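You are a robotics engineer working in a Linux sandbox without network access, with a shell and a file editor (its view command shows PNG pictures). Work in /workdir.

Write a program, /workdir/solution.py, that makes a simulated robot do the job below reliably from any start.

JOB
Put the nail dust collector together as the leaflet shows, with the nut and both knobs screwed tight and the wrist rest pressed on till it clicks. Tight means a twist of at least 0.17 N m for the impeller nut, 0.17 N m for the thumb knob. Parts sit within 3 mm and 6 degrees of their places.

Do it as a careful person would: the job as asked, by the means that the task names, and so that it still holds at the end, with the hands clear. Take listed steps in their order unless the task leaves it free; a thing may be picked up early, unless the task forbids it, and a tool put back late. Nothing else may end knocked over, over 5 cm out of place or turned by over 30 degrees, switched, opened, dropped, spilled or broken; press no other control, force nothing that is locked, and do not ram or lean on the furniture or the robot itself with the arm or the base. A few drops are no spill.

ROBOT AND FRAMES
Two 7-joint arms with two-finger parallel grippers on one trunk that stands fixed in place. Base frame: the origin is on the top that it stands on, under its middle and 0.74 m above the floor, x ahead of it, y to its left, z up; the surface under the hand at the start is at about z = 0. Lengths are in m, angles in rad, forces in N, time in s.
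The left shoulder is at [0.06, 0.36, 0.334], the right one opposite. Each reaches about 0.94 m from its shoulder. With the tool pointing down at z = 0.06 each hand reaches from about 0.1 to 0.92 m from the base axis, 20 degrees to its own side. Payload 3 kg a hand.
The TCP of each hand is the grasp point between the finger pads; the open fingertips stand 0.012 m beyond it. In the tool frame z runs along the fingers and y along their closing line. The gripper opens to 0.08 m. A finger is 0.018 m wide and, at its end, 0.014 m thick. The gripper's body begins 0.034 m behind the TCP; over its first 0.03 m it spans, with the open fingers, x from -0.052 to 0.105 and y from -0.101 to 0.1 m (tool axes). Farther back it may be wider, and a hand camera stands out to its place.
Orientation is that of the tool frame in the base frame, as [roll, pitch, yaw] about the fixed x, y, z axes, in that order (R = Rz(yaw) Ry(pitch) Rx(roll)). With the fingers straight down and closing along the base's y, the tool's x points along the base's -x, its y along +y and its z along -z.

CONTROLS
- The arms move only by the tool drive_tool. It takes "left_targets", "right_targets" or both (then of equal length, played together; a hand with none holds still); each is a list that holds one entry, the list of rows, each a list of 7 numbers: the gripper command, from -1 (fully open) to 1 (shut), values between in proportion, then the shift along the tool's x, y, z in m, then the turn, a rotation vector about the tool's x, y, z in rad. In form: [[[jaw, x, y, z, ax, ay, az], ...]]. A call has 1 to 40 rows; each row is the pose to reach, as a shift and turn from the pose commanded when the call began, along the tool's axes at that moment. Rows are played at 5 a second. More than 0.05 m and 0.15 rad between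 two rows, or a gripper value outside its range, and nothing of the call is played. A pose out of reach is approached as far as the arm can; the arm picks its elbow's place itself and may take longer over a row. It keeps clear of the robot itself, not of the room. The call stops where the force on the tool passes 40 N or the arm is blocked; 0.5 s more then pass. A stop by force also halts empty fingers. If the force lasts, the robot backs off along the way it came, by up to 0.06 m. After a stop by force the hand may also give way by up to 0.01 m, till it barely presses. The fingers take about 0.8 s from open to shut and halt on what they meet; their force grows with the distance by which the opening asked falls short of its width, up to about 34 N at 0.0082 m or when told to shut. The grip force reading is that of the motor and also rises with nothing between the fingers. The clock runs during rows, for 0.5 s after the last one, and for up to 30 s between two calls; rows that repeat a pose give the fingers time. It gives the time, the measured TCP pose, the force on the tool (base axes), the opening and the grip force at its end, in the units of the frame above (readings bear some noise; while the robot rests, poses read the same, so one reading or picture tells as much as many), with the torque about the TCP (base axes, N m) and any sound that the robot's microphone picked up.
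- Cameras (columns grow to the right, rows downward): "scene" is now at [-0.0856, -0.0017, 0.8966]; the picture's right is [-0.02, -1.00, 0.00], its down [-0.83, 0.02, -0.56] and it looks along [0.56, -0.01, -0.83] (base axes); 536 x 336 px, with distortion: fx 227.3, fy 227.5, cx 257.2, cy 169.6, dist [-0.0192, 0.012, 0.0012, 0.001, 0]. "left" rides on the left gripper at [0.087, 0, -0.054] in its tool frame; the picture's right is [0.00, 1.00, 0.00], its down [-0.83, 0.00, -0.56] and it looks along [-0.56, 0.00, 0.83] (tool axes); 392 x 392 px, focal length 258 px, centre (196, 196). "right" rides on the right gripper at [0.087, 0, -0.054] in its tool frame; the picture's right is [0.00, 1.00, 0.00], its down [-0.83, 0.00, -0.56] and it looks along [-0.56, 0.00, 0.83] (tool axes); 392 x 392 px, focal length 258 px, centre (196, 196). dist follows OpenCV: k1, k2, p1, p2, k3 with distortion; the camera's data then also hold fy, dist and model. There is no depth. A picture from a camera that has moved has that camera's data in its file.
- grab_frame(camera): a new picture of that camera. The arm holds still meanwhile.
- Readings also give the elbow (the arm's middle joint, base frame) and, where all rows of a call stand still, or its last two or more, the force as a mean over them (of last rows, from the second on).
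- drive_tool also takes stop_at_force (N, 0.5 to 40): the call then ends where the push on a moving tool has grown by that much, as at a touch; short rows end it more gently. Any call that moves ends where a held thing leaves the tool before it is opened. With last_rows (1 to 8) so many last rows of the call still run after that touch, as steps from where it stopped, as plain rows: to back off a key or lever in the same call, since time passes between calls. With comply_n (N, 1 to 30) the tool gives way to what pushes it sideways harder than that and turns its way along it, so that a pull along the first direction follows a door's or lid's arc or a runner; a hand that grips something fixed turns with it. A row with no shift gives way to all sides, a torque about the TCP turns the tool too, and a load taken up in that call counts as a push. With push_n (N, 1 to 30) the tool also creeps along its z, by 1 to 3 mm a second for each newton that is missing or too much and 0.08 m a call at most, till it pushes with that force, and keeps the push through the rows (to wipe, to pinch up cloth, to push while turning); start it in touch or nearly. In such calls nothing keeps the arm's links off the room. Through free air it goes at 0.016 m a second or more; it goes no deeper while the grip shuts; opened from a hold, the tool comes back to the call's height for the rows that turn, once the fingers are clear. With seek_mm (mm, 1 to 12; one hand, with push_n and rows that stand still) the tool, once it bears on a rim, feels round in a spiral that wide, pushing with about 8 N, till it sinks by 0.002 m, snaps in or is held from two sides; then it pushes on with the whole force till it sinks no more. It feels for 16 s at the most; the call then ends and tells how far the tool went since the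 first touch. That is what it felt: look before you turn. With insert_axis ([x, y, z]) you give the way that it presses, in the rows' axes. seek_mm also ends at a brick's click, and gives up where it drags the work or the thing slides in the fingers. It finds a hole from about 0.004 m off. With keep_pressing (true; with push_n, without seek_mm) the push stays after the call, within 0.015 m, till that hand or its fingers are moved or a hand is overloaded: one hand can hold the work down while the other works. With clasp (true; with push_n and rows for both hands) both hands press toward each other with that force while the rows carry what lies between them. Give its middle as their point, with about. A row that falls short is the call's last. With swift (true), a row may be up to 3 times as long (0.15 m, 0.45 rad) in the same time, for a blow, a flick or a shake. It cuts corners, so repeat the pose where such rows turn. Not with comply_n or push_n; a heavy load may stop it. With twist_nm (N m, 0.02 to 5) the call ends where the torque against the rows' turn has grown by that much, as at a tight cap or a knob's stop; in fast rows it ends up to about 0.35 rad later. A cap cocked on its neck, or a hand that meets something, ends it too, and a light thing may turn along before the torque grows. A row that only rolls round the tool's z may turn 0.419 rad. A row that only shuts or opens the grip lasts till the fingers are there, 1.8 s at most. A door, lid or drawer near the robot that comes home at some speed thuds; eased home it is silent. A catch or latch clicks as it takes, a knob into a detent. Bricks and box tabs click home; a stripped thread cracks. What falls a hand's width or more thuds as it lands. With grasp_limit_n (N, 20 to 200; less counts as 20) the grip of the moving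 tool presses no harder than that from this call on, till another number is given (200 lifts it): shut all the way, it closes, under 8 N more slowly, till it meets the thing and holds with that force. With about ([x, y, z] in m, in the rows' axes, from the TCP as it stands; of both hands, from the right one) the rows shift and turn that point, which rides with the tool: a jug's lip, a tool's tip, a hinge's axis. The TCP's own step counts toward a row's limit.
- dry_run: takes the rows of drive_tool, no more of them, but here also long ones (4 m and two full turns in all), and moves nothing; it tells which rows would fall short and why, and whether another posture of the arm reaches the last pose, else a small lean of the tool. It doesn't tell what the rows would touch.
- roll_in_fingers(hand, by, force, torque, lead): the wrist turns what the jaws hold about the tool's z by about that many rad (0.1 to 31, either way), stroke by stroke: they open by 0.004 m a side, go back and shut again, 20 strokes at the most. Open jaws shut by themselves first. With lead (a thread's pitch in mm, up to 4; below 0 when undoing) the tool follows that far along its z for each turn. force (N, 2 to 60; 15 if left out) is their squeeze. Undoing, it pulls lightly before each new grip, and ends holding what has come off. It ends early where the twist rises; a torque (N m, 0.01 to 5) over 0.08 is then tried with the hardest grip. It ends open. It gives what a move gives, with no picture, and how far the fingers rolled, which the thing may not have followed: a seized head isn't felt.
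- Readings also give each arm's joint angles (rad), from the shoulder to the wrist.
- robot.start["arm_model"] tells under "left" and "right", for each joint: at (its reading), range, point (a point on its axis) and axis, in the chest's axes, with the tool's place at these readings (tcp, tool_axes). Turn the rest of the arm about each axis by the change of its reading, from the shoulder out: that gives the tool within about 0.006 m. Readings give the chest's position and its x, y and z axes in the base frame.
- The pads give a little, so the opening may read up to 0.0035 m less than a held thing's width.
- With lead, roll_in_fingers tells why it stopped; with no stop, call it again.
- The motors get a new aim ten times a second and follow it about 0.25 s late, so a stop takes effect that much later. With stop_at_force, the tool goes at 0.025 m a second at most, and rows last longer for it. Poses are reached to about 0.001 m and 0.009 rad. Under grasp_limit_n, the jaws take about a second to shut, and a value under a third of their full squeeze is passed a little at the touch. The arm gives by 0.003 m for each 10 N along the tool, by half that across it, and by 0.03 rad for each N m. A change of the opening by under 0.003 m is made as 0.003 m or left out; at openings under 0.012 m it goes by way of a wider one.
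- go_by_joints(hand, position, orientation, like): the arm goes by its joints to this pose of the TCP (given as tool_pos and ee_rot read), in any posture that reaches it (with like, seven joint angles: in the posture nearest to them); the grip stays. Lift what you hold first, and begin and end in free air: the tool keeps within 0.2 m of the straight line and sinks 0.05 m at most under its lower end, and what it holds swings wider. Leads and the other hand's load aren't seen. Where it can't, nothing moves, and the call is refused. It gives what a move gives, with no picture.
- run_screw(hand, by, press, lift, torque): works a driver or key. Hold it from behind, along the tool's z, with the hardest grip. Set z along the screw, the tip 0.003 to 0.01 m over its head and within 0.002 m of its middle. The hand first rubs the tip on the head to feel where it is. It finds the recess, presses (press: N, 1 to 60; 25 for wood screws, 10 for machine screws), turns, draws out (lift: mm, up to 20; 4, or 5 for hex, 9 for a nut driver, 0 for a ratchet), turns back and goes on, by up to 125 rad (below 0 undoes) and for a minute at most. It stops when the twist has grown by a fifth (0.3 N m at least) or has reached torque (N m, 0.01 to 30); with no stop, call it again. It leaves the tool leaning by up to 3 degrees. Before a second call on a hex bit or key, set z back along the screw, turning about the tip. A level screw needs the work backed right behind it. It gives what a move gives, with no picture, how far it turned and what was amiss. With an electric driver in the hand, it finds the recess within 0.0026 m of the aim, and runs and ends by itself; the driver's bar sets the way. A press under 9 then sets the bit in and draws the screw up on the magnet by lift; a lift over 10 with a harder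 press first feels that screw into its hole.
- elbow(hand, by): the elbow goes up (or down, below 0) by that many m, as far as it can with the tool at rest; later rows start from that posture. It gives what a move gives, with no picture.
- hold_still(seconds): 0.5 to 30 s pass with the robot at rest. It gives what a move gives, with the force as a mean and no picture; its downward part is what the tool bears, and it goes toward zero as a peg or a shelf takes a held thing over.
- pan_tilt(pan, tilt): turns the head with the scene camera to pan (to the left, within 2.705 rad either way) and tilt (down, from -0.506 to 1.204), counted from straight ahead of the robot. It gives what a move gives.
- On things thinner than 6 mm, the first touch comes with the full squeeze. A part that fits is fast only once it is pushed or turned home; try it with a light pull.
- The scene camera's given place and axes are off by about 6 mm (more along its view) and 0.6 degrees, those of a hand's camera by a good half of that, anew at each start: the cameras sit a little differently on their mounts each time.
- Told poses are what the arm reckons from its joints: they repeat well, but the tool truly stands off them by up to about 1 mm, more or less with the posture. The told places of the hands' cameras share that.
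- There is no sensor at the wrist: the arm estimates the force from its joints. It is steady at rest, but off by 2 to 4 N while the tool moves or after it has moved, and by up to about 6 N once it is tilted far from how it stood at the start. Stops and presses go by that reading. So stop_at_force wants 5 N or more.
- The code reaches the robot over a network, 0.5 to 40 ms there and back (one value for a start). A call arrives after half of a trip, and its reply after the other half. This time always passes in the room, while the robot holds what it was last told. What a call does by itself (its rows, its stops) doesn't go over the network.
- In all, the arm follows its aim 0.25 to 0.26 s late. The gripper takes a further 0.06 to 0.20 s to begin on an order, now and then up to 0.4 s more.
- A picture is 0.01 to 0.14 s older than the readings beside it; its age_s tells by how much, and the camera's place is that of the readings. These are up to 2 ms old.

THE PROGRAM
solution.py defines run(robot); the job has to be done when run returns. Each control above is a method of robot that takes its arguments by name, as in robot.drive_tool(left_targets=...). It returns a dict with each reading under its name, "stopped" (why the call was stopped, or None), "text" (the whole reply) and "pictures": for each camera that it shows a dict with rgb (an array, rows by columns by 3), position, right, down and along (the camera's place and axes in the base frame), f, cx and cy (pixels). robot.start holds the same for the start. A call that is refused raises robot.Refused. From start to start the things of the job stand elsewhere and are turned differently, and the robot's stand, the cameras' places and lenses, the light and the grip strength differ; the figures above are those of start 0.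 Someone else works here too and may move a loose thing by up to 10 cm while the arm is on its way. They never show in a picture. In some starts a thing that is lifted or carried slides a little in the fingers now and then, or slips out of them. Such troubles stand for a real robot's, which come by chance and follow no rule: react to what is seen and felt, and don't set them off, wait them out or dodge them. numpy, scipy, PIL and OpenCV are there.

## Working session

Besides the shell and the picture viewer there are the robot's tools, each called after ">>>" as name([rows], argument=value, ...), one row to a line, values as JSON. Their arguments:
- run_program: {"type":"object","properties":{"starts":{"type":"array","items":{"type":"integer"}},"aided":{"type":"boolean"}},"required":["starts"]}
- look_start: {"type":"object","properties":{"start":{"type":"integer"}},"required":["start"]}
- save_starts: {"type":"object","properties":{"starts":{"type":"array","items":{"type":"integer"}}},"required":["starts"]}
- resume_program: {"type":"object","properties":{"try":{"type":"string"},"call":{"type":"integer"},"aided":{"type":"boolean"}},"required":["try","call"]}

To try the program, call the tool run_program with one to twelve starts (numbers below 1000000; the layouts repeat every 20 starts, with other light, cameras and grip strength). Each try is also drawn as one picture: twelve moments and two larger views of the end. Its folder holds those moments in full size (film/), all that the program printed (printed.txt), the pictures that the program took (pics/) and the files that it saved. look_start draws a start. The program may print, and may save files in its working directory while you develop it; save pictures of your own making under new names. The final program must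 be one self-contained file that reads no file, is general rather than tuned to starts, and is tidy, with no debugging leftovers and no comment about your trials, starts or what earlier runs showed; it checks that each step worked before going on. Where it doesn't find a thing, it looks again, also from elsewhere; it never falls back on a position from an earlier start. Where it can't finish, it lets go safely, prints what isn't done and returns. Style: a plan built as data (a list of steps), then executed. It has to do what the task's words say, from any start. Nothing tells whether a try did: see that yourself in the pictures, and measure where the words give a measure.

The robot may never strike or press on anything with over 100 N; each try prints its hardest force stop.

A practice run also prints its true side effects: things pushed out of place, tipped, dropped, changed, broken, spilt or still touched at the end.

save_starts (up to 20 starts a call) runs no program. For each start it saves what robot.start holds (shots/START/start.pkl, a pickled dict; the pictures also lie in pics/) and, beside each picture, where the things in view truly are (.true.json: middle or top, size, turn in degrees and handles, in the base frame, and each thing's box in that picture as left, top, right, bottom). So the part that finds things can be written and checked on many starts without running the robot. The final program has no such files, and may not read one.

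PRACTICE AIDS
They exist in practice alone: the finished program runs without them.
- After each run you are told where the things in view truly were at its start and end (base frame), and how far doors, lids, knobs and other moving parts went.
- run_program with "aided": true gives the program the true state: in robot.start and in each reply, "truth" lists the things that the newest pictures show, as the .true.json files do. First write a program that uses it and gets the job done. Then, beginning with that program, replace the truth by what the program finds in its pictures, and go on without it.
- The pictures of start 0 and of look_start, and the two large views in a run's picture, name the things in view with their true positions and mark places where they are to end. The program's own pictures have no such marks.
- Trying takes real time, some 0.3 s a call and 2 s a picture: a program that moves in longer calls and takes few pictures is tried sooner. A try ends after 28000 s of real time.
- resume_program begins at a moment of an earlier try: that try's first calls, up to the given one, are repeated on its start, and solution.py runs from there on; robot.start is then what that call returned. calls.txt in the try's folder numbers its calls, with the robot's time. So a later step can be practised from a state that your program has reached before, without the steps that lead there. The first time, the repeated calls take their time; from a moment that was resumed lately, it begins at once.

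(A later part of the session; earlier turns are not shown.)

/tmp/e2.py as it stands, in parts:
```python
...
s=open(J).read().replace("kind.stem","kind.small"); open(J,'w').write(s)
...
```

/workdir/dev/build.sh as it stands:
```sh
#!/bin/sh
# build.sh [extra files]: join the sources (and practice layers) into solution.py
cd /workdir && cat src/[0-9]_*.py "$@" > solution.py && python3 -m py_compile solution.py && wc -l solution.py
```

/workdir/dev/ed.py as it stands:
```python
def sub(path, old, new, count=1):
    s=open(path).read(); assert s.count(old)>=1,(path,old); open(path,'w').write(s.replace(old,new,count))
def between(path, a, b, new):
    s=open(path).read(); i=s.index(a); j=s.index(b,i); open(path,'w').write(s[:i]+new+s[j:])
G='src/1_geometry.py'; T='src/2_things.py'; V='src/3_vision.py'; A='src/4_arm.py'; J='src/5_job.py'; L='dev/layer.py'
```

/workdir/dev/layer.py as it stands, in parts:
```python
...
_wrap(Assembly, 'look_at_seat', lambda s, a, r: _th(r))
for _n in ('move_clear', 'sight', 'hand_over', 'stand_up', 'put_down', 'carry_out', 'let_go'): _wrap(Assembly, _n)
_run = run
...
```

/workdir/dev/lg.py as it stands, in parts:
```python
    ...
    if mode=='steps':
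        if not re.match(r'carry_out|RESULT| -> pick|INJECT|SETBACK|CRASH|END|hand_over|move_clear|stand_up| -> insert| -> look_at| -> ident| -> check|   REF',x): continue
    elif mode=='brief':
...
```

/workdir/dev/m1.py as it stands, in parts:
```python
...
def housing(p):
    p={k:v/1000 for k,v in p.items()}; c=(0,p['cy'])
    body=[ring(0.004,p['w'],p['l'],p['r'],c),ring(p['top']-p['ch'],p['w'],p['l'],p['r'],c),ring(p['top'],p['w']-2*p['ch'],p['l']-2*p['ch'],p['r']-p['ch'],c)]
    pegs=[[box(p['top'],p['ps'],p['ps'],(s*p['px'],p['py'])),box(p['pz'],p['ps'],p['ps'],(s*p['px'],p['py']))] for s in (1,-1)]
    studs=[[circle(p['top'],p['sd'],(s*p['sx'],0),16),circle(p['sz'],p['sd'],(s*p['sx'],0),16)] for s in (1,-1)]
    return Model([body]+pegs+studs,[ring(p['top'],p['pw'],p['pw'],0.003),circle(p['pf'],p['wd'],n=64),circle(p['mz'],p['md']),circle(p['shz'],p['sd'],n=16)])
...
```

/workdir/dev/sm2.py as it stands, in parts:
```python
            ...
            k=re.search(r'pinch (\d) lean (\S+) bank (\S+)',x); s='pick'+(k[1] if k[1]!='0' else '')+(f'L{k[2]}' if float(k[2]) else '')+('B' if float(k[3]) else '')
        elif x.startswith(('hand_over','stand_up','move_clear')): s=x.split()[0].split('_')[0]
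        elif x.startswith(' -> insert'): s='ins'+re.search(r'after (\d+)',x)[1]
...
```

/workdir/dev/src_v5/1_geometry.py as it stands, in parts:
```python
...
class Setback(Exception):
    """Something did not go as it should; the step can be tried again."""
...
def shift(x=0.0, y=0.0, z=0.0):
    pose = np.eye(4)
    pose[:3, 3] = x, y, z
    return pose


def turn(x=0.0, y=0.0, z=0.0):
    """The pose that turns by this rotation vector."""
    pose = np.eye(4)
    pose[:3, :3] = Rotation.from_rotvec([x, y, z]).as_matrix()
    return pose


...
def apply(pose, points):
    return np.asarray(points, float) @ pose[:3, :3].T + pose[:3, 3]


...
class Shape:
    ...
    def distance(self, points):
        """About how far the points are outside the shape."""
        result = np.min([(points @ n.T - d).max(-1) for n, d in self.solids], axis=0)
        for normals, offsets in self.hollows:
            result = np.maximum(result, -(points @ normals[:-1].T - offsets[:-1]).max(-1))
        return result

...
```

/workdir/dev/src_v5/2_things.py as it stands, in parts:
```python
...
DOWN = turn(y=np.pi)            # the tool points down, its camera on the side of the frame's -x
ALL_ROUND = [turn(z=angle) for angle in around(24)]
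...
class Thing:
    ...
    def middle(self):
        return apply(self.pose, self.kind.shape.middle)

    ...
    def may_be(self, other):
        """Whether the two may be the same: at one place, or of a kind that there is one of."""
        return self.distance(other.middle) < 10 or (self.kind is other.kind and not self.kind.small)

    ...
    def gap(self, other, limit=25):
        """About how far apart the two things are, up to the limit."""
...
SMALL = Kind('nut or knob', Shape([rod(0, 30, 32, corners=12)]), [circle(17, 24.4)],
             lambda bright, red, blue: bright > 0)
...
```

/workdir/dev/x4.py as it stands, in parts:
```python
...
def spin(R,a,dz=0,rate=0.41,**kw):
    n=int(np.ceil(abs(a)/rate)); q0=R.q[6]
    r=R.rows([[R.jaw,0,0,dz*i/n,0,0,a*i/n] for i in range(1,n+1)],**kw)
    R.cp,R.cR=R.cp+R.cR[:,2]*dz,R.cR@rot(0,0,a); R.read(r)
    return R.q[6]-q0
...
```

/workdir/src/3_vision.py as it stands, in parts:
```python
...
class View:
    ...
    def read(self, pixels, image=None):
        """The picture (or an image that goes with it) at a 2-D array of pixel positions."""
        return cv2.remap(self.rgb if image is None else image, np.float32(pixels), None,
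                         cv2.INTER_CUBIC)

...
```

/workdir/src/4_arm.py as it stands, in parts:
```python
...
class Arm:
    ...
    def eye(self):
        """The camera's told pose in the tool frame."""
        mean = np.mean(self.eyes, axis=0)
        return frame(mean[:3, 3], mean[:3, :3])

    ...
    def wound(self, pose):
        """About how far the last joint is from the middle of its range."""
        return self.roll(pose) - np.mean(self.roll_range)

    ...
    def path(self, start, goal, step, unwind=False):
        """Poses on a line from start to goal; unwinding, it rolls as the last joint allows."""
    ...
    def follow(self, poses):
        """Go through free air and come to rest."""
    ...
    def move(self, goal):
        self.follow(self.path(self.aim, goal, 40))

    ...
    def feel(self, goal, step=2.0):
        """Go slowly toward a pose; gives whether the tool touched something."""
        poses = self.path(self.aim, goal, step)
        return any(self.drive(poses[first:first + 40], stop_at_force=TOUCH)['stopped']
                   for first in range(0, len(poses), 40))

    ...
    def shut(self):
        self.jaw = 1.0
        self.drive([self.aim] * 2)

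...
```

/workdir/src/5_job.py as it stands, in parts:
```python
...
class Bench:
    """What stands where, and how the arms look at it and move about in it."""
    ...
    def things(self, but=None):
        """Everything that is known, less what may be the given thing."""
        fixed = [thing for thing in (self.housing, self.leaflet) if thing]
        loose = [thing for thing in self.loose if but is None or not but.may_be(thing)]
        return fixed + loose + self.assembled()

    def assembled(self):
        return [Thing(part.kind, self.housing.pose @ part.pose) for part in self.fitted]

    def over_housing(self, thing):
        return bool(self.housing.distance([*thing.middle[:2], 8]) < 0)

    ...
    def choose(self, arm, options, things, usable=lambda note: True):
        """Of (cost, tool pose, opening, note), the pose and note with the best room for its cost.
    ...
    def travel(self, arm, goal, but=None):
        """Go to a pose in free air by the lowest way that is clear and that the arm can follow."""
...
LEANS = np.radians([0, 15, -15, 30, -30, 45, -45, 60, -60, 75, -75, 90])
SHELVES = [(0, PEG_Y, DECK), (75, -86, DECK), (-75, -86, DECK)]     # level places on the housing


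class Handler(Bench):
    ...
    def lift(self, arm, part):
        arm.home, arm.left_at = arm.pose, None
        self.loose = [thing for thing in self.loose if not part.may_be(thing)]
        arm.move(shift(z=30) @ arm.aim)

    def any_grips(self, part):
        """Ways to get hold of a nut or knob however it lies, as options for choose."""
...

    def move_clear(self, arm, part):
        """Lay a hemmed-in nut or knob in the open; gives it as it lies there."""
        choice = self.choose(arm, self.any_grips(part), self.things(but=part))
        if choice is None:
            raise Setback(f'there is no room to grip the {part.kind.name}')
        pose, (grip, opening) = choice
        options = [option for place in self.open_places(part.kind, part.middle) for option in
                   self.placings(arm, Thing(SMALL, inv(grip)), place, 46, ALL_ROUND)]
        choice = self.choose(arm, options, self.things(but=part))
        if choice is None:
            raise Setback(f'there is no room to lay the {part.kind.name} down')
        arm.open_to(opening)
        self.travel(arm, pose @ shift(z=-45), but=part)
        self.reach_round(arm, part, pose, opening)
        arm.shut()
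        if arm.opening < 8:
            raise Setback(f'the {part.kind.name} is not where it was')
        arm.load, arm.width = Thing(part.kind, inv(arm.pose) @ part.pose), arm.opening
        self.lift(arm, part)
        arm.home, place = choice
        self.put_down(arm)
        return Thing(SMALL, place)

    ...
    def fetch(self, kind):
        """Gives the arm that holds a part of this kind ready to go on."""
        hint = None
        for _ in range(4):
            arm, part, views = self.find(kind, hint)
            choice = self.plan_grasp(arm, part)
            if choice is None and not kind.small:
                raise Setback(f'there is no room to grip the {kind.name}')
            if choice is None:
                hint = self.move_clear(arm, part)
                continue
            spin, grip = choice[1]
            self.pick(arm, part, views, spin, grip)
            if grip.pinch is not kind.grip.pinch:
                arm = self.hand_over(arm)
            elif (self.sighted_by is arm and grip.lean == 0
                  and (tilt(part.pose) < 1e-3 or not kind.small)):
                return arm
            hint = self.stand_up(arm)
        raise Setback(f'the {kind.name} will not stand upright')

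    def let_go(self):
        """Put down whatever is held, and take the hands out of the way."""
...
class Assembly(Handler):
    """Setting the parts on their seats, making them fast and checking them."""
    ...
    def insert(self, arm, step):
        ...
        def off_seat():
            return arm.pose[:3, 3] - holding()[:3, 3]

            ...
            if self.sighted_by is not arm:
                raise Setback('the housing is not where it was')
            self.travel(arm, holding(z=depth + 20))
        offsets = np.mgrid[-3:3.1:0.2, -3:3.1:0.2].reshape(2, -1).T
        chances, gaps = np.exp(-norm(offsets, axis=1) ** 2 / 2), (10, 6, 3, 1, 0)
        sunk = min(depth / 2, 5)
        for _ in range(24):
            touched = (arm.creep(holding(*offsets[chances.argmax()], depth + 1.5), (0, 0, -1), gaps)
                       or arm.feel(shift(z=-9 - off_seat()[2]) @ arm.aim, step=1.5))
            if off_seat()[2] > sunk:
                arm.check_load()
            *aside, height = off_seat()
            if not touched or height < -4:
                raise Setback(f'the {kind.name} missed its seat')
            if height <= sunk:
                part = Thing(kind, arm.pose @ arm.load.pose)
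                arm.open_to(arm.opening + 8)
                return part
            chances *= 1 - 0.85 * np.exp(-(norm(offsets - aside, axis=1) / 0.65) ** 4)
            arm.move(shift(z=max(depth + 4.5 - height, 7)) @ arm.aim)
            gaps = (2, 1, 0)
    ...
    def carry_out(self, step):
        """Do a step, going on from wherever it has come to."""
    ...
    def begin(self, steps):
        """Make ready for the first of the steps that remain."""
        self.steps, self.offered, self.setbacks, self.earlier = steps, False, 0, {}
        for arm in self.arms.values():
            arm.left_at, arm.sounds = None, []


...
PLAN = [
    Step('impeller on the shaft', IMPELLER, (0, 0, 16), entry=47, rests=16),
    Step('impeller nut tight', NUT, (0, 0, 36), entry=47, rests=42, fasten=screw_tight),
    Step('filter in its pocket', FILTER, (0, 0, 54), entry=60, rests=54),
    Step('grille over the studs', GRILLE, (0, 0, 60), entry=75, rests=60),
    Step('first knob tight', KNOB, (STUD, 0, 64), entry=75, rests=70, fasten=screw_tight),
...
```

>>> run_program(starts=[120,123,125,128,132,137,139,143,130,135], aided=true)

```text
start 120: the program ran to its end; ended at 2456 s after 1517 calls; force stops 0; side effects: none; picture: runs/035_start120/film.png
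truly, at the start (base frame, m): collector housing middle [0.535, -0.077, 0.038], turned 86.0 degrees; fan impeller middle [0.518, -0.349, 0.016], turned -97.0 degrees; pleated filter middle [0.454, 0.323, 0.021], turned -50.0 degrees; top grille middle [0.637, 0.274, 0.021], turned 89.0 degrees; impeller nut middle [0.62, -0.211, 0.008], turned -149.0 degrees; thumb knob middle [0.401, -0.216, 0.014], turned -3.0 degrees; thumb knob middle [0.427, -0.367, 0.02], turned -9.0 degrees; wrist rest middle [0.621, -0.418, 0.017], turned -73.0 degrees; impeller board middle [0.541, -0.337, 0.003], turned 78.0 degrees; filter board middle [0.564, 0.275, 0.003], turned 89.0 degrees; dust collector leaflet middle [0.238, -0.096, 0.133], turned 86.0 degrees
truly, at the end (base frame, m): collector housing middle [0.534, -0.076, 0.038], turned 85.0 degrees; pleated filter middle [0.512, -0.075, 0.069], turned -94.0 degrees; top grille middle [0.513, -0.075, 0.075], turned 85.0 degrees; thumb knob middle [0.518, 0.002, 0.077], turned -161.0 degrees; thumb knob middle [0.506, -0.151, 0.077], turned -140.0 degrees; wrist rest middle [0.661, -0.078, 0.011], turned -105.0 degrees; impeller board middle [0.541, -0.337, 0.003], turned 78.0 degrees; filter board middle [0.564, 0.275, 0.003], turned 89.0 degrees
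impeller nut tight: the nut is not where it was
first knob tight: the knob slipped out of the fingers
second knob tight: the knob slipped out of the fingers
wrist rest clicked on: the wrist rest slipped out of the fingers
wrist rest clicked on: the wrist rest slipped out of the fingers
wrist rest clicked on: there is no room to grip the wrist rest
wrist rest clicked on: there is no room to grip the wrist rest
wrist rest clicked on: there is no room to grip the wrist rest
wrist rest clicked on: there is no room to grip the wrist rest
wrist rest clicked on: there is no room to grip the wrist rest
wrist rest clicked on: there is no room to grip the wrist rest
Not done: wrist rest clicked on

start 123: the program ran to its end; ended at 1740 s after 959 calls; force stops 0; side effects: none; picture: runs/035_start123/film.png
truly, at the start (base frame, m): collector housing middle [0.49, -0.156, 0.038], turned 85.0 degrees; fan impeller middle [0.513, -0.399, 0.016], turned 102.0 degrees; pleated filter middle [0.465, 0.22, 0.021], turned 10.0 degrees; top grille middle [0.616, 0.143, 0.021], turned 88.0 degrees; impeller nut middle [0.445, -0.301, 0.011], turned 74.0 degrees; thumb knob middle [0.642, -0.538, 0.014], turned -11.0 degrees; thumb knob middle [0.559, -0.269, 0.014], turned 130.0 degrees; wrist rest middle [0.63, -0.419, 0.017], turned -107.0 degrees; filter board middle [0.543, 0.146, 0.003], turned 88.0 degrees; impeller board middle [0.529, -0.411, 0.003], turned 86.0 degrees; dust collector leaflet middle [0.247, -0.147, 0.133], turned 91.0 degrees
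truly, at the end (base frame, m): collector housing middle [0.489, -0.154, 0.038], turned 85.0 degrees; pleated filter middle [0.467, -0.153, 0.069], turned -95.0 degrees; top grille middle [0.467, -0.153, 0.075], turned 85.0 degrees; thumb knob middle [0.46, -0.229, 0.077], turned -81.0 degrees; thumb knob middle [0.474, -0.076, 0.077], turned -166.0 degrees; wrist rest middle [0.561, -0.16, 0.071], turned -95.0 degrees; impeller board middle [0.529, -0.411, 0.003], turned 86.0 degrees
second knob tight: the knob is not where it was
The dust collector is put together.

start 125: the program ran to its end; ended at 1600 s after 876 calls; force stops 0; side effects: none; picture: runs/035_start125/film.png
truly, at the start (base frame, m): collector housing middle [0.479, -0.078, 0.038], turned 87.0 degrees; fan impeller middle [0.446, -0.335, 0.016], turned 100.0 degrees; pleated filter middle [0.47, 0.269, 0.021], turned 90.0 degrees; top grille middle [0.643, 0.358, 0.02], turned -170.0 degrees; impeller nut middle [0.427, -0.236, 0.011], turned -51.0 degrees; thumb knob middle [0.511, -0.185, 0.014], turned -140.0 degrees; thumb knob middle [0.62, -0.205, 0.014], turned 7.0 degrees; wrist rest middle [0.571, -0.424, 0.017], turned 109.0 degrees; impeller board middle [0.524, -0.349, 0.003], turned 81.0 degrees; filter board middle [0.548, 0.27, 0.003], turned 90.0 degrees; dust collector leaflet middle [0.248, -0.005, 0.133], turned 90.0 degrees
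truly, at the end (base frame, m): collector housing middle [0.478, -0.078, 0.038], turned 87.0 degrees; pleated filter middle [0.456, -0.077, 0.069], turned 87.0 degrees; top grille middle [0.456, -0.076, 0.075], turned 87.0 degrees; thumb knob middle [0.452, -0.154, 0.077], turned -172.0 degrees; thumb knob middle [0.459, 0.0, 0.077], turned -39.0 degrees; wrist rest middle [0.55, -0.082, 0.071], turned -93.0 degrees; impeller board middle [0.524, -0.349, 0.003], turned 81.0 degrees; filter board middle [0.548, 0.27, 0.003], turned 90.0 degrees
first knob tight: the knob slipped out of the fingers
The dust collector is put together.

start 128: the program ran to its end; ended at 2197 s after 1270 calls; force stops 0; side effects: none; picture: runs/035_start128/film.png
truly, at the start (base frame, m): collector housing middle [0.428, -0.071, 0.038], turned 102.0 degrees; fan impeller middle [0.347, -0.369, 0.016], turned 6.0 degrees; pleated filter middle [0.372, 0.356, 0.021], turned -56.0 degrees; top grille middle [0.521, 0.246, 0.021], turned 85.0 degrees; impeller nut middle [0.39, -0.223, 0.014], turned 166.0 degrees; thumb knob middle [0.535, -0.18, 0.014], turned -136.0 degrees; thumb knob middle [0.456, -0.341, 0.02], turned 111.0 degrees; wrist rest middle [0.503, -0.35, 0.017], turned 82.0 degrees; impeller board middle [0.419, -0.323, 0.003], turned 82.0 degrees; filter board middle [0.448, 0.252, 0.003], turned 85.0 degrees
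truly, at the end (base frame, m): collector housing middle [0.426, -0.071, 0.038], turned 102.0 degrees; pleated filter middle [0.405, -0.075, 0.069], turned -78.0 degrees; top grille middle [0.405, -0.076, 0.075], turned 102.0 degrees; thumb knob middle [0.388, 0.0, 0.077], turned 150.0 degrees; thumb knob middle [0.421, -0.151, 0.077], turned -166.0 degrees; wrist rest middle [0.496, -0.055, 0.071], turned 102.0 degrees; impeller board middle [0.419, -0.323, 0.003], turned 82.0 degrees; filter board middle [0.448, 0.252, 0.003], turned 85.0 degrees
grille over the studs: the grille slipped out of the fingers
grille over the studs: the grille slipped out of the fingers
grille over the studs: the grille slipped out of the fingers
grille over the studs: the grille missed its seat
grille over the studs: the grille slipped out of the fingers
The dust collector is put together.

start 132: the program ran to its end; ended at 1447 s after 777 calls; force stops 0; side effects: none; picture: runs/035_start132/film.png
truly, at the start (base frame, m): collector housing middle [0.455, 0.004, 0.038], turned 88.0 degrees; fan impeller middle [0.378, -0.171, 0.016], turned 77.0 degrees; pleated filter middle [0.425, 0.307, 0.021], turned 92.0 degrees; top grille middle [0.576, 0.312, 0.021], turned 92.0 degrees; impeller nut middle [0.458, -0.175, 0.014], turned -36.0 degrees; thumb knob middle [0.495, -0.229, 0.02], turned -97.0 degrees; thumb knob middle [0.567, -0.102, 0.012], turned -43.0 degrees; wrist rest middle [0.556, -0.298, 0.017], turned -77.0 degrees; impeller board middle [0.467, -0.24, 0.003], turned 78.0 degrees; filter board middle [0.503, 0.31, 0.003], turned 92.0 degrees
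truly, at the end (base frame, m): collector housing middle [0.454, 0.005, 0.038], turned 89.0 degrees; pleated filter middle [0.432, 0.005, 0.069], turned 89.0 degrees; top grille middle [0.433, 0.005, 0.075], turned 89.0 degrees; thumb knob middle [0.431, -0.072, 0.077], turned -10.0 degrees; thumb knob middle [0.434, 0.082, 0.077], turned -65.0 degrees; wrist rest middle [0.526, 0.003, 0.071], turned 89.0 degrees; filter board middle [0.503, 0.31, 0.003], turned 92.0 degrees; impeller board middle [0.467, -0.24, 0.003], turned 78.0 degrees
The dust collector is put together.

start 137: the program ran to its end; ended at 1489 s after 784 calls; force stops 0; side effects: none; picture: runs/035_start137/film.png
truly, at the start (base frame, m): collector housing middle [0.46, 0.01, 0.038], turned 90.0 degrees; fan impeller middle [0.496, -0.383, 0.016], turned -94.0 degrees; pleated filter middle [0.434, 0.307, 0.021], turned 100.0 degrees; top grille middle [0.583, 0.332, 0.021], turned 100.0 degrees; impeller nut middle [0.597, -0.341, 0.012], turned 136.0 degrees; thumb knob middle [0.448, -0.138, 0.014], turned -164.0 degrees; thumb knob middle [0.514, -0.276, 0.02], turned 91.0 degrees; wrist rest middle [0.58, -0.16, 0.011], turned -36.0 degrees; impeller board middle [0.481, -0.295, 0.003], turned 91.0 degrees; filter board middle [0.511, 0.32, 0.003], turned 100.0 degrees; dust collector leaflet middle [0.2, 0.041, 0.133], turned 84.0 degrees
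truly, at the end (base frame, m): collector housing middle [0.458, 0.01, 0.038], turned 90.0 degrees; pleated filter middle [0.437, 0.01, 0.069], turned 90.0 degrees; top grille middle [0.436, 0.011, 0.075], turned 90.0 degrees; thumb knob middle [0.436, 0.087, 0.077], turned -50.0 degrees; thumb knob middle [0.436, -0.067, 0.077], turned -169.0 degrees; wrist rest middle [0.53, 0.011, 0.071], turned -90.0 degrees; filter board middle [0.511, 0.32, 0.003], turned 100.0 degrees; impeller board middle [0.481, -0.295, 0.003], turned 91.0 degrees
The dust collector is put together.

start 139: the program ran to its end; ended at 1481 s after 775 calls; force stops 0; side effects: none; picture: runs/035_start139/film.png
truly, at the start (base frame, m): collector housing middle [0.453, -0.017, 0.038], turned 77.0 degrees; fan impeller middle [0.423, -0.347, 0.016], turned -179.0 degrees; pleated filter middle [0.429, 0.391, 0.021], turned 9.0 degrees; top grille middle [0.584, 0.311, 0.021], turned 82.0 degrees; impeller nut middle [0.402, -0.258, 0.012], turned -178.0 degrees; thumb knob middle [0.432, -0.135, 0.014], turned 104.0 degrees; thumb knob middle [0.502, -0.381, 0.02], turned 169.0 degrees; wrist rest middle [0.536, -0.246, 0.017], turned -91.0 degrees; impeller board middle [0.52, -0.283, 0.003], turned 96.0 degrees; filter board middle [0.512, 0.321, 0.003], turned 82.0 degrees; dust collector leaflet middle [0.192, 0.044, 0.133], turned 81.0 degrees
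truly, at the end (base frame, m): collector housing middle [0.451, -0.016, 0.038], turned 77.0 degrees; pleated filter middle [0.429, -0.012, 0.069], turned -103.0 degrees; top grille middle [0.43, -0.011, 0.075], turned -103.0 degrees; thumb knob middle [0.447, 0.064, 0.077], turned 5.0 degrees; thumb knob middle [0.413, -0.087, 0.077], turned -90.0 degrees; wrist rest middle [0.521, -0.032, 0.071], turned -103.0 degrees; filter board middle [0.512, 0.321, 0.003], turned 82.0 degrees; impeller board middle [0.52, -0.283, 0.003], turned 96.0 degrees
The dust collector is put together.

start 143: the program ran to its end; ended at 1468 s after 784 calls; force stops 0; side effects: none; picture: runs/035_start143/film.png
truly, at the start (base frame, m): collector housing middle [0.49, -0.156, 0.038], turned 85.0 degrees; fan impeller middle [0.513, -0.399, 0.016], turned 102.0 degrees; pleated filter middle [0.465, 0.22, 0.021], turned 10.0 degrees; top grille middle [0.616, 0.143, 0.021], turned 88.0 degrees; impeller nut middle [0.445, -0.301, 0.011], turned 74.0 degrees; thumb knob middle [0.642, -0.538, 0.014], turned -11.0 degrees; thumb knob middle [0.559, -0.269, 0.014], turned 130.0 degrees; wrist rest middle [0.63, -0.419, 0.017], turned -107.0 degrees; filter board middle [0.543, 0.146, 0.003], turned 88.0 degrees; impeller board middle [0.529, -0.411, 0.003], turned 86.0 degrees; dust collector leaflet middle [0.247, -0.147, 0.133], turned 91.0 degrees
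truly, at the end (base frame, m): collector housing middle [0.489, -0.156, 0.038], turned 85.0 degrees; pleated filter middle [0.467, -0.154, 0.069], turned -95.0 degrees; top grille middle [0.467, -0.154, 0.075], turned 85.0 degrees; thumb knob middle [0.46, -0.231, 0.077], turned 76.0 degrees; thumb knob middle [0.473, -0.077, 0.077], turned -5.0 degrees; wrist rest middle [0.56, -0.162, 0.071], turned -95.0 degrees; impeller board middle [0.529, -0.411, 0.003], turned 86.0 degrees
The dust collector is put together.

start 130: the program ran to its end; ended at 1648 s after 916 calls; force stops 0; side effects: none; picture: runs/035_start130/film.png
truly, at the start (base frame, m): collector housing middle [0.453, 0.034, 0.038], turned 78.0 degrees; fan impeller middle [0.321, -0.321, 0.016], turned -60.0 degrees; pleated filter middle [0.356, 0.405, 0.021], turned -81.0 degrees; top grille middle [0.521, 0.43, 0.021], turned -91.0 degrees; impeller nut middle [0.529, -0.179, 0.014], turned 171.0 degrees; thumb knob middle [0.425, -0.115, 0.014], turned 118.0 degrees; thumb knob middle [0.33, -0.134, 0.014], turned -122.0 degrees; wrist rest middle [0.501, -0.333, 0.017], turned 113.0 degrees; impeller board middle [0.442, -0.238, 0.003], turned 82.0 degrees; filter board middle [0.451, 0.355, 0.003], turned 91.0 degrees; dust collector leaflet middle [0.177, -0.024, 0.133], turned 86.0 degrees
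truly, at the end (base frame, m): collector housing middle [0.452, 0.033, 0.038], turned 79.0 degrees; pleated filter middle [0.431, 0.038, 0.069], turned 78.0 degrees; top grille middle [0.431, 0.038, 0.075], turned 79.0 degrees; thumb knob middle [0.415, -0.038, 0.077], turned 102.0 degrees; thumb knob middle [0.446, 0.113, 0.077], turned 115.0 degrees; wrist rest middle [0.523, 0.019, 0.071], turned -101.0 degrees; filter board middle [0.451, 0.355, 0.003], turned 91.0 degrees; impeller board middle [0.442, -0.238, 0.003], turned 82.0 degrees
impeller nut tight: the nut is not where it was
grille over the studs: the grille missed its seat
The dust collector is put together.

start 135: the program ran to its end; ended at 1359 s after 711 calls; force stops 0; side effects: none; picture: runs/035_start135/film.png
truly, at the start (base frame, m): collector housing middle [0.528, -0.164, 0.038], turned 82.0 degrees; fan impeller middle [0.431, -0.494, 0.016], turned 11.0 degrees; pleated filter middle [0.494, 0.169, 0.021], turned 92.0 degrees; top grille middle [0.645, 0.173, 0.021], turned 92.0 degrees; impeller nut middle [0.647, -0.511, 0.008], turned -177.0 degrees; thumb knob middle [0.538, -0.412, 0.02], turned -110.0 degrees; thumb knob middle [0.599, -0.524, 0.02], turned 2.0 degrees; wrist rest middle [0.615, -0.374, 0.016], turned 112.0 degrees; filter board middle [0.572, 0.171, 0.003], turned 92.0 degrees; impeller board middle [0.504, -0.434, 0.003], turned 95.0 degrees; dust collector leaflet middle [0.263, -0.102, 0.133], turned 92.0 degrees
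truly, at the end (base frame, m): collector housing middle [0.525, -0.165, 0.038], turned 82.0 degrees; pleated filter middle [0.504, -0.161, 0.069], turned 82.0 degrees; top grille middle [0.503, -0.161, 0.075], turned 82.0 degrees; thumb knob middle [0.492, -0.238, 0.077], turned -17.0 degrees; thumb knob middle [0.515, -0.086, 0.077], turned 118.0 degrees; wrist rest middle [0.596, -0.175, 0.071], turned 82.0 degrees; impeller board middle [0.504, -0.434, 0.003], turned 95.0 degrees
The dust collector is put together.
```

```bash
cd /workdir && python3 dev/sm2.py 035_start120 035_start128 035_start130 && python3 dev/lg.py 035_start120 1000 1300 steps | cut -c1-200; ls runs/035_start120/pics | wc -l
```

```text
== 035_start120
       imp(z6 t0 s.85) pick ins12 OK nut(z-0 t0 s.59) !174<nut is not where it was> nut(z-0 t0 s.64) pick ins12 OK fil(z6 t0 s.70) pick ins12 OK gri(z5 t0 s.70) pick ins12 OK kno(z27 t180 s.78) pick1 hand stand !slip@504 kno(z33 t180 s.73) pick1 hand stand kno(z6 t0 s.69) pick ins12 OK kno(z6 t0 s.72) pick !slip@725 kno(z12 t90 s.74) pick1L75 hand stand kno(z6 t0 s.65) pick ins18 OK res(z6 t0 s.88) pick !slip@993 res(z-0 t0 s.87) pick !slip@1081 res(z-0 t0 s.89) !1153<there is no room to grip wrist rest> res(z-0 t0 s.85) !1225<there is no room to grip wrist rest> res(z-0 t0 s.86) !1297<there is no room to grip wrist rest> res(z-0 t0 s.87) !1369<there is no room to grip wrist rest> res(z-0 t0 s.86) !1441<there is no room to grip wrist rest> res(z-0 t0 s.87) !1513<there is no room to grip wrist rest>
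== 035_start128
       imp(z6 t0 s.81) pickL15 stand imp(z5 t6 s.80) pick ins12 OK nut(z6 t0 s.63) pickL15 stand nut(z6 t0 s.56) pick ins12 OK fil(z6 t0 s.79) pick ins13 OK gri(z6 t0 s.72) pick !slip@434 gri(z6 t0 s.72) !slip@517 gri(z6 t0 s.77) pick !slip@604 gri(z6 t0 s.73) pick !700<grille missed its seat> gri(z6 t0 s.76) pick !slip@796 gri(z4 t3 s.71) pick ins12 OK kno(z27 t180 s.70) pick1L15 hand stand kno(z6 t0 s.70) pick ins11 OK kno(z6 t0 s.63) pick ins11 OK res(z6 t0 s.80) pick ins11 OK
== 035_start130
       imp(z6 t7 s.75) pickL15 stand imp(z6 t0 s.79) pick ins12 OK nut(z6 t0 s.59) !198<nut is not where it was> nut(z6 t0 s.60) pick ins19 OK fil(z6 t0 s.88) pick ins13 OK gri(z6 t0 s.80) pick !454<grille missed its seat> gri(z5 t0 s.81) pick ins13 OK kno(z-0 t0 s.72) pick ins49 OK kno(z-0 t0 s.68) pick ins11 OK res(z6 t0 s.81) pick ins11 OK
1025 1798 -> look_at_seat None
1065 1854 -> identify wrist rest(615.8 -207.4 -0.3 h161.3 t0.0) sup0.87 sc312.49
1078 1880 -> pick load (-39.6 0.0 24.4 h0.0 t0.1) pinch 0 lean 0 bank 0 along 40.0
1081 1883 SETBACK the wrist rest slipped out of the fingers
1085 1887 carry_out wrist rest clicked on
1114 1923 -> look_at_seat None
1153 1972 -> identify wrist rest(660.9 -77.7 -0.2 h-105.2 t0.0) sup0.89 sc278.03
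1153 1972 SETBACK there is no room to grip the wrist rest
1157 1983 carry_out wrist rest clicked on
1185 2017 -> look_at_seat None
1225 2072 -> identify wrist rest(660.9 -77.8 -0.1 h74.8 t0.0) sup0.85 sc261.13
1225 2072 SETBACK there is no room to grip the wrist rest
1230 2086 carry_out wrist rest clicked on
1258 2120 -> look_at_seat None
1297 2168 -> identify wrist rest(661.0 -77.6 -0.5 h74.8 t0.0) sup0.86 sc265.29
1297 2168 SETBACK there is no room to grip the wrist rest
544
```

```bash
cd /workdir && python3 dev/lg.py 035_start128 300 900 steps | cut -c1-200 | grep -v "carry_out\|look_at"; python3 dev/lg.py 035_start130 380 560 steps | cut -c1-200
```

```text
346 618 -> identify filter(371.7 356.3 5.9 h-57.1 t0.0) sup0.79 sc891.77
358 639 -> pick load (-0.4 0.0 30.1 h0.0 t0.2) pinch 0 lean 0 bank 0 along 0.0
364 646 -> check_load 62 +0.0 (-0.4 0.0 30.1 h0.0 t0.2) sup0.52 trueoff [ 0.2 -0.2 -0.1]
371 653 -> insert filter after 13 calls, off [0.37 0.06 0.29] grip 41.7
421 721 -> identify grille(521.0 246.3 5.5 h-95.5 t0.0) sup0.72 sc549.44
432 741 -> pick load (-0.5 0.0 29.0 h0.0 t0.0) pinch 0 lean 0 bank 0 along 0.0
434 742 SETBACK the grille slipped out of the fingers
506 838 -> identify grille(521.8 246.6 5.7 h83.9 t0.0) sup0.72 sc564.43
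517 857 SETBACK the grille slipped out of the fingers
591 958 -> identify grille(522.7 251.1 5.5 h83.1 t0.0) sup0.77 sc610.44
602 978 -> pick load (0.1 0.0 29.6 h0.0 t0.1) pinch 0 lean 0 bank 0 along 0.0
604 979 SETBACK the grille slipped out of the fingers
677 1082 -> identify grille(492.3 257.9 5.7 h-97.1 t0.0) sup0.73 sc506.92
689 1105 -> pick load (0.2 0.0 29.1 h0.0 t0.0) pinch 0 lean 0 bank 0 along 0.0
694 1109 -> check_load 124 +9.0 (0.2 0.0 38.1 h0.0 t0.0) sup0.50 trueoff [-0.8 -0.3 -6.2]
700 1118 SETBACK the grille missed its seat
782 1235 -> identify grille(492.3 256.6 5.6 h82.6 t0.0) sup0.76 sc593.44
793 1256 -> pick load (7.5 0.0 28.7 h0.0 t0.3) pinch 0 lean 0 bank 0 along -7.5
796 1259 SETBACK the grille slipped out of the fingers
870 1359 -> identify grille(453.8 121.4 4.2 h-90.7 t3.0) sup0.71 sc529.22
881 1381 -> pick load (-7.9 0.0 28.8 h0.0 t0.2) pinch 0 lean 0 bank 0 along 7.5
886 1385 -> check_load 157 +0.0 (-7.9 0.0 28.8 h0.0 t0.2) sup0.63 trueoff [-0.1 -0.3 -0.5]
893 1394 -> insert grille after 12 calls, off [-0.6  -0.29  0.22] grip 41.7
384 666 -> insert filter after 13 calls, off [-0.01  0.72  0.45] grip 35.6
395 677 -> look_at_seat filter(431.3 39.4 53.6 h78.0 t0.0) sup0.85 sc981.53
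395 677 carry_out grille over the studs
431 723 -> identify grille(520.7 430.7 5.6 h88.7 t0.0) sup0.80 sc655.10
442 740 -> pick load (-0.3 0.0 28.7 h0.0 t0.2) pinch 0 lean 0 bank 0 along 0.0
448 749 -> check_load 83 +8.5 (-0.3 0.0 37.2 h0.0 t0.2) sup0.64 trueoff [ 1.1 -0.1 -4.5]
454 757 SETBACK the grille missed its seat
468 777 carry_out grille over the studs
496 811 -> look_at_seat None
533 860 -> identify grille(519.7 430.0 5.3 h88.5 t0.0) sup0.81 sc671.23
544 877 -> pick load (-0.3 0.0 28.6 h0.0 t0.3) pinch 0 lean 0 bank 0 along 0.0
550 886 -> check_load 100 +0.0 (-0.3 0.0 28.6 h0.0 t0.3) sup0.64 trueoff [ 0.7  0.3 -0.8]
557 895 -> insert grille after 13 calls, off [-0.64  0.26  0.42] grip 35.6
```

```bash
cd /workdir && cat dev/resume.py; grep "^1153\|^1152\|^ *1153" runs/035_start120/calls.txt | cut -c1-150; head -3 runs/035_start120/calls.txt | cut -c1-150; grep "> calibrate" runs/035_start120/log.txt
```

```text
# ================= practice-only: fill in what a resumed start lacks =================
_MODEL = {'left': {'at': [0.43651, 0.09896, 0.05864, 1.91131, -0.00628, 1.13115, 0.49724], 'range': [[-2.86234, 2.86234], [-1.72788, 1.72788], [-2.86234, 2.86234], [0.10472, 3.03687], [-2.86234, 2.86234], [-0.57596, 3.12414], [-3.64774, 2.07694]], 'point': [[0.06, 0.36, 0.0], [0.06, 0.36, 0.0], [0.0883, 0.3468, 0.3145], [0.1605, 0.3078, 0.3064], [0.497, 0.1256, 0.2177], [0.497, 0.1256, 0.2177], [0.5744, 0.0836, 0.1107]], 'axis': [[0.0, 0.0, -1.0], [0.4227, 0.9063, 0.0], [-0.0895, 0.0418, -0.9951], [0.4748, 0.8801, -0.0058], [-0.7953, 0.4319, 0.4253], [0.4772, 0.8788, -0.0001], [-0.0003, 0.0002, 1.0]], 'slides': [False, False, False, False, False, False, False], 'tcp': [0.5744, 0.0836, 0.0107], 'tool_axes': [[-1.0, 0.0002, -0.0003], [0.0002, 1.0, -0.0002], [0.0003, -0.0002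, -1.0]]}, 'right': {'at': [0.10105, -0.35657, 0.12689, 2.42967, 0.05044, 1.0664, 0.19478], 'range': [[-2.86234, 2.86234], [-1.72788, 1.72788], [-2.86234, 2.86234], [0.10472, 3.03687], [-2.86234, 2.86234], [-0.57596, 3.12414], [-3.64774, 2.07694]], 'point': [[0.06, -0.36, 0.0], [0.06, -0.36, 0.0], [-0.0497, -0.3711, 0.2962], [0.0255, -0.353, 0.3247], [0.3935, -0.2758, 0.2113], [0.3935, -0.2758, 0.2113], [0.4798, -0.2587, 0.1043]], 'axis': [[0.0, 0.0, 1.0], [-0.1008, 0.9949, 0.0], [-0.3473, -0.0352, 0.9371], [-0.2181, 0.9749, -0.0442], [0.8587, 0.1702, -0.4833], [-0.1944, 0.9809, 0.0], [-0.0001, 0.0, -1.0]], 'slides': [False, False, False, False, False, False, False], 'tcp': [0.4798, -0.2587, 0.0043], 'tool_axes': [[-1.0, -0.0009, 0.0001], [-0.0009, 1.0, 0.0], [-0.0001, 0.0, -1.0]]}}
_run2 = run
def run(robot):
    if 'left' not in (robot.start.get('pictures') or {}) or 'right' not in robot.start['pictures']:
        start = dict(robot.hold_still(seconds=0.5)); start['arm_model'] = robot.start.get('arm_model', _MODEL)
        start['pictures'] = {side: robot.grab_frame(camera=side)['pictures'][side] for side in ('left', 'right')}
        _S['pics'] += 2; robot.start = start
    _run2(robot)
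1152 1972.3 s drive_tool
1153 1972.3 s grab_frame
1 0.9 s drive_tool
2 0.9 s dry_run
3 2.8 s drive_tool
[  37   50.2]  -> calibrate [-0.36  4.2   7.53] [ 0.24 -0.4  -1.58]
[  57   70.6]  -> calibrate [-4.92  0.53  4.9 ] [3.37 4.83 2.07]
```

```bash
cd /workdir && export OMP_NUM_THREADS=1 && cat > /tmp/ed5.py <<'EOF'
exec(open('dev/ed.py').read())
sub(J,'''    def move_clear(self, arm, part):
        """Lay a hemmed-in nut or knob in the open; gives it as it lies there."""
        choice = self.choose(arm, self.any_grips(part), self.things(but=part))
        if choice is None:
            raise Setback(f'there is no room to grip the {part.kind.name}')
''','''    def drag_clear(self, arm, part):
        """Draw a part into the open with shut fingers pressed on it; gives it as it lies there."""
        kind, others = part.kind, self.things(but=part)

        def room(pull):
            return min(Thing(kind, pull @ part.pose).gap(other, 50) for other in others)

        pulls = [shift(*length * spin[:3, 0]) for length in (25, 45) for spin in ALL_ROUND]
        pull = max((pull for pull in pulls
                    if apply(pull, part.middle)[0] < self.housing.middle[0] + TABLE_END),
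                   key=room, default=np.eye(4))
        plumb = part.middle + np.arange(kind.shape.radius, -10, -1)[:, None] * [0, 0, 1]
        top = shift(*plumb[part.distance(plumb).clip(0).argmin()])
        options = [(4 * abs(lean) + 0.3 * abs(arm.wound(top @ spin @ DOWN)),
                    top @ spin @ DOWN @ turn(y=lean) @ shift(z=-12), 1, None)
                   for lean in LEANS[:7] for spin in ALL_ROUND]
        choice = self.choose(arm, options, others)
        if choice is None or self.over_housing(part) or room(pull) < room(np.eye(4)) + 10:
            raise Setback(f'there is no room to grip the {kind.name}')
        arm.shut()
        self.travel(arm, shift(z=25) @ choice[0], but=part)
        if not arm.feel(shift(z=-8) @ choice[0]):
            raise Setback(f'the {kind.name} is not where it was')
        pressed = shift(z=-1.5) @ arm.aim
        arm.follow([pressed] + arm.path(pressed, pull @ pressed, 5))
        arm.move(shift(z=30) @ arm.aim)
        self.forget(part)
        return Thing(SMALL if kind.small else kind, pull @ part.pose)

    def move_clear(self, arm, part):
        """Get a hemmed-in part into the open; gives it as it lies there."""
        choice = part.kind.small and self.choose(arm, self.any_grips(part), self.things(but=part))
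        if not choice:
            return self.drag_clear(arm, part)
''')
sub(J,'''            if choice is None and not kind.small:
                raise Setback(f'there is no room to grip the {kind.name}')
''','')
sub(J,'''        self.loose = [thing for thing in self.loose if not part.may_be(thing)]
        arm.move''','''        self.forget(part)
        arm.move''')
sub(J,'''    def assembled(self):''','''    def forget(self, part):
        self.loose = [thing for thing in self.loose if not part.may_be(thing)]

    def assembled(self):''')
sub(J,'''     # level places on the housing
''','''     # level places on the housing
TABLE_END = 160                 # how far beyond the housing's middle a part may be drawn
''')
sub(J,'''                       or arm.feel(shift(z=-9 - off_seat()[2]) @ arm.aim, step=1.5))''','''                       or arm.feel(shift(z=-12 - off_seat()[2]) @ arm.aim, step=1.5))''')
sub(J,"if not touched or height < -4:","if not touched or (kind.small and height < -4):")
sub(L,"for _n in ('move_clear',","for _n in ('drag_clear', 'move_clear',")
EOF
python3 /tmp/ed5.py; sed -i "s/'hand_over','stand_up','move_clear'/'hand_over','stand_up','move_clear','drag_clear'/" dev/sm2.py; sed -i 's/hand_over|move_clear/hand_over|drag_clear|move_clear/' dev/lg.py
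cat > dev/from.py <<'EOF'


def _from(robot, first=6):
    job = Assembly(robot); job.fitted = [Thing(s.kind, shift(*s.seat)) for s in PLAN[:first]]
    _assembled = Bench.assembled
    Bench.assembled = lambda s: _assembled(s) if s.housing else []
    job.begin(PLAN[first:])
    while job.setbacks < 3:
        try:
            job.carry_out(PLAN[first]); break
        except Setback as e:
            print(e); job.setbacks += 1; job.let_go()
    job.let_go()
_run = _from
EOF
dev/build.sh dev/layer.py dev/from.py dev/resume.py
```

```text
1819 solution.py
```

>>> resume_program(try="035_start120", call=1157, aided=true)

```text
start 120: the program ran to its end; ended at 2273 s after 264 calls; force stops 0; side effects: none; picture: runs/036_start120/film.png
truly, at the start (base frame, m): collector housing middle [0.535, -0.077, 0.038], turned 86.0 degrees; fan impeller middle [0.518, -0.349, 0.016], turned -97.0 degrees; pleated filter middle [0.454, 0.323, 0.021], turned -50.0 degrees; top grille middle [0.637, 0.274, 0.021], turned 89.0 degrees; impeller nut middle [0.62, -0.211, 0.008], turned -149.0 degrees; thumb knob middle [0.401, -0.216, 0.014], turned -3.0 degrees; thumb knob middle [0.427, -0.367, 0.02], turned -9.0 degrees; wrist rest middle [0.621, -0.418, 0.017], turned -73.0 degrees; impeller board middle [0.541, -0.337, 0.003], turned 78.0 degrees; filter board middle [0.564, 0.275, 0.003], turned 89.0 degrees; dust collector leaflet middle [0.238, -0.096, 0.133], turned 86.0 degrees
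truly, at the end (base frame, m): collector housing middle [0.534, -0.076, 0.038], turned 85.0 degrees; pleated filter middle [0.512, -0.075, 0.069], turned -94.0 degrees; top grille middle [0.513, -0.075, 0.075], turned 85.0 degrees; thumb knob middle [0.518, 0.002, 0.077], turned -161.0 degrees; thumb knob middle [0.506, -0.151, 0.077], turned -140.0 degrees; wrist rest middle [0.606, -0.082, 0.071], turned -95.0 degrees; impeller board middle [0.541, -0.337, 0.003], turned 78.0 degrees; filter board middle [0.564, 0.275, 0.003], turned 89.0 degrees
```

```bash
cd /workdir && python3 dev/sm2.py 036_start120 && n=$(grep -m1 drag_clear runs/036_start120/log.txt | sed 's/\[ *\([0-9]*\).*/\1/') && python3 dev/lg.py 036_start120 $n $((n+22)) full | cut -c1-190; python3 dev/lg.py 036_start120 0 999 steps | cut -c1-160
```

```text
== 036_start120
       res(z-0 t0 s.87) move drag res(z-1 t0 s.87) pickB ins119 OK
92 2094 identify wrist rest(661.5 -78.7 3.0 h75.0 t0.0) sup0.00 sc0.74
92 2094 identify took 10.3s [24, 25, 26] truth [([0.661, -0.078, 0.011], -105.0, 0)]
92 2094 -> identify wrist rest(660.9 -77.9 -0.5 h74.8 t0.0) sup0.87 sc271.68
92 2094 move_clear right wrist rest(660.9 -77.9 -0.5 h74.8 t0.0) sup0.87 sc271.68
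92 2094 drag_clear right wrist rest(660.9 -77.9 -0.5 h74.8 t0.0) sup0.87 sc271.68
93 2107 r n2  (661.1 -77.2 97.8 h-28.5 t0.2) f[-1.7 -1.1 0.5] m[0.12 -0.18 0.17] w0.0 q1 0.663 e39
95 2111 r n20  (659.6 -76.4 83.9 h126.5 t0.2) f[0.0 -0.4 0.4] m[-0.05 -0.03 0.03] w0.0 q1 0.202 e42
96 2113 r n6  (659.9 -76.7 81.2 h165.2 t0.2) f[-0.4 0.3 0.9] m[-0.14 -0.11 0.06] w0.0 q1 0.087 e63
97 2114 r n2  (659.8 -76.7 59.3 h165.1 t0.2) f[-1.5 -0.2 1.7] m[-0.08 -0.21 0.06] w0.0 q1 0.119 e60
98 2118 r n17 F (660.2 -75.8 34.2 h165.1 t0.2) f[-0.9 -0.3 1.5] m[0.06 -0.07 0.17] w0.0 q1 0.133 e61 stopped in row 16 (right): TOUCH
99 2121 r n12  (692.4 -108.4 34.3 h165.1 t0.2) f[-2.0 0.6 4.1] m[-0.06 -0.01 0.07] w0.0 q1 0.084 e59
100 2122 r n2  (691.1 -108.9 63.1 h165.1 t0.2) f[0.0 -0.3 1.1] m[0.07 -0.03 -0.02] w0.0 q1 0.066 e60
103 2123 r n2  (692.3 -110.1 94.2 h157.8 t0.3) f[0.3 0.3 1.5] m[-0.12 0.09 0.13] w0.0 q1 0.068 e55
106 2126 r n13  (692.7 -110.4 93.9 h67.8 t0.3) f[-1.1 -0.8 0.5] m[0.14 -0.18 0.14] w0.0 q1 0.311 e11
109 2129 r n13  (692.9 -110.4 93.1 h-22.2 t0.3) f[-0.3 0.1 1.3] m[-0.02 -0.09 0.05] w0.0 q1 0.585 e37
110 2129 identify wrist rest(692.7 -109.7 -0.5 h74.8 t0.0) sup0.00 sc0.00
110 2129 identify took 8.0s [27, 28, 29] truth [([0.693, -0.11, 0.011], -105.0, 0)]
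110 2129 -> identify wrist rest(692.9 -109.7 -0.6 h-105.0 t0.0) sup0.87 sc302.72
110 2129 pick right wrist rest(692.9 -109.7 -0.6 h-105.0 t0.0) sup0.87 sc302.72
111 2138 r n2  (692.5 -110.3 93.5 h-22.2 t0.3) f[-1.0 0.5 1.2] m[-0.04 -0.13 -0.01] w76.3 q1 0.585 e37
113 2142 r n15  (700.3 -112.8 67.1 h75.3 t11.5) f[-1.2 -0.3 0.8] m[0.05 -0.07 0.12] w76.3 q1 0.227 e19
114 2142 fit [27, 28, 29, 30] wrist rest(692.7 -109.9 -0.6 h-105.1 t0.0) sup0.83 sc379.27 truth [([0.693, -0.11, 0.011], -105.0, 0)]
114 2142 fit [30] wrist rest(692.7 -109.9 -0.6 h-105.1 t0.0) sup0.74 sc85.42 truth [([0.693, -0.11, 0.011], -105.0, 0)]
0 0 carry_out wrist rest clicked on
92 2094 -> identify wrist rest(660.9 -77.9 -0.5 h74.8 t0.0) sup0.87 sc271.68
92 2094 move_clear right wrist rest(660.9 -77.9 -0.5 h74.8 t0.0) sup0.87 sc271.68
92 2094 drag_clear right wrist rest(660.9 -77.9 -0.5 h74.8 t0.0) sup0.87 sc271.68
110 2129 -> identify wrist rest(692.9 -109.7 -0.6 h-105.0 t0.0) sup0.87 sc302.72
121 2150 -> pick load (0.3 0.0 29.1 h0.0 t0.1) pinch 0 lean 0 bank -0.2 along 0.0
125 2152 -> check_load 31 +0.0 (0.3 0.0 29.1 h0.0 t0.1) sup0.00 trueoff [-0.2 -1.5 -0.9]
132 2158 -> check_load 32 +0.0 (0.3 0.0 29.1 h0.0 t0.1) sup0.00 trueoff [-0.6 -0.9 -0.2]
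138 2162 -> check_load 33 +0.0 (0.3 0.0 29.1 h0.0 t0.1) sup0.00 trueoff [-0.4 -1.3 -0.4]
144 2167 -> check_load 34 +0.0 (0.3 0.0 29.1 h0.0 t0.1) sup0.00 trueoff [-0.4 -0.7 -0.3]
150 2172 -> check_load 35 +0.0 (0.3 0.0 29.1 h0.0 t0.1) sup0.00 trueoff [-0.1 -1.2 -0.2]
156 2176 -> check_load 36 +0.0 (0.3 0.0 29.1 h0.0 t0.1) sup0.00 trueoff [-0.2 -1.5 -0.2]
162 2181 -> check_load 37 +0.0 (0.3 0.0 29.1 h0.0 t0.1) sup0.00 trueoff [-0.7 -0.5 -0.5]
168 2186 -> check_load 38 +0.0 (0.3 0.0 29.1 h0.0 t0.1) sup0.00 trueoff [-0.7 -0.4 -0.2]
174 2191 -> check_load 39 +0.0 (0.3 0.0 29.1 h0.0 t0.1) sup0.00 trueoff [-1.1 -0.8 -0.2]
180 2195 -> check_load 40 +0.0 (0.3 0.0 29.1 h0.0 t0.1) sup0.00 trueoff [-0.6 -1.2 -0.8]
186 2200 -> check_load 41 +0.0 (0.3 0.0 29.1 h0.0 t0.1) sup0.00 trueoff [-0.7 -1.  -0.6]
192 2205 -> check_load 42 +0.0 (0.3 0.0 29.1 h0.0 t0.1) sup0.00 trueoff [-0.7 -1.5 -0.5]
198 2210 -> check_load 43 +0.0 (0.3 0.0 29.1 h0.0 t0.1) sup0.00 trueoff [-0.4 -0.5 -0.6]
204 2215 -> check_load 44 +0.0 (0.3 0.0 29.1 h0.0 t0.1) sup0.00 trueoff [-0.4 -0.9 -0.7]
210 2219 -> check_load 45 +1.5 (0.3 0.0 30.6 h0.0 t0.1) sup0.51 trueoff [-0.8 -1.  -1.7]
216 2224 -> check_load 46 +0.0 (0.3 0.0 30.6 h0.0 t0.1) sup0.51 trueoff [-0.6 -0.7 -1.7]
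222 2229 -> check_load 47 +0.5 (0.3 0.0 31.1 h0.0 t0.1) sup0.50 trueoff [-0.8 -1.  -2.1]
228 2234 -> check_load 48 -1.0 (0.3 0.0 30.1 h0.0 t0.1) sup0.51 trueoff [-0.6 -0.8 -1.6]
234 2238 -> check_load 49 +0.0 (0.3 0.0 30.1 h0.0 t0.1) sup0.50 trueoff [-1.  -0.9 -1.6]
240 2245 -> insert wrist rest after 119 calls, off [ 1.07  1.56 -1.5 ] grip 30.8
258 2267 -> look_at_seat wrist rest(605.7 -82.2 59.7 h85.1 t0.0) sup0.82 sc294.41
261 2273 END cpu 54.163850294
```

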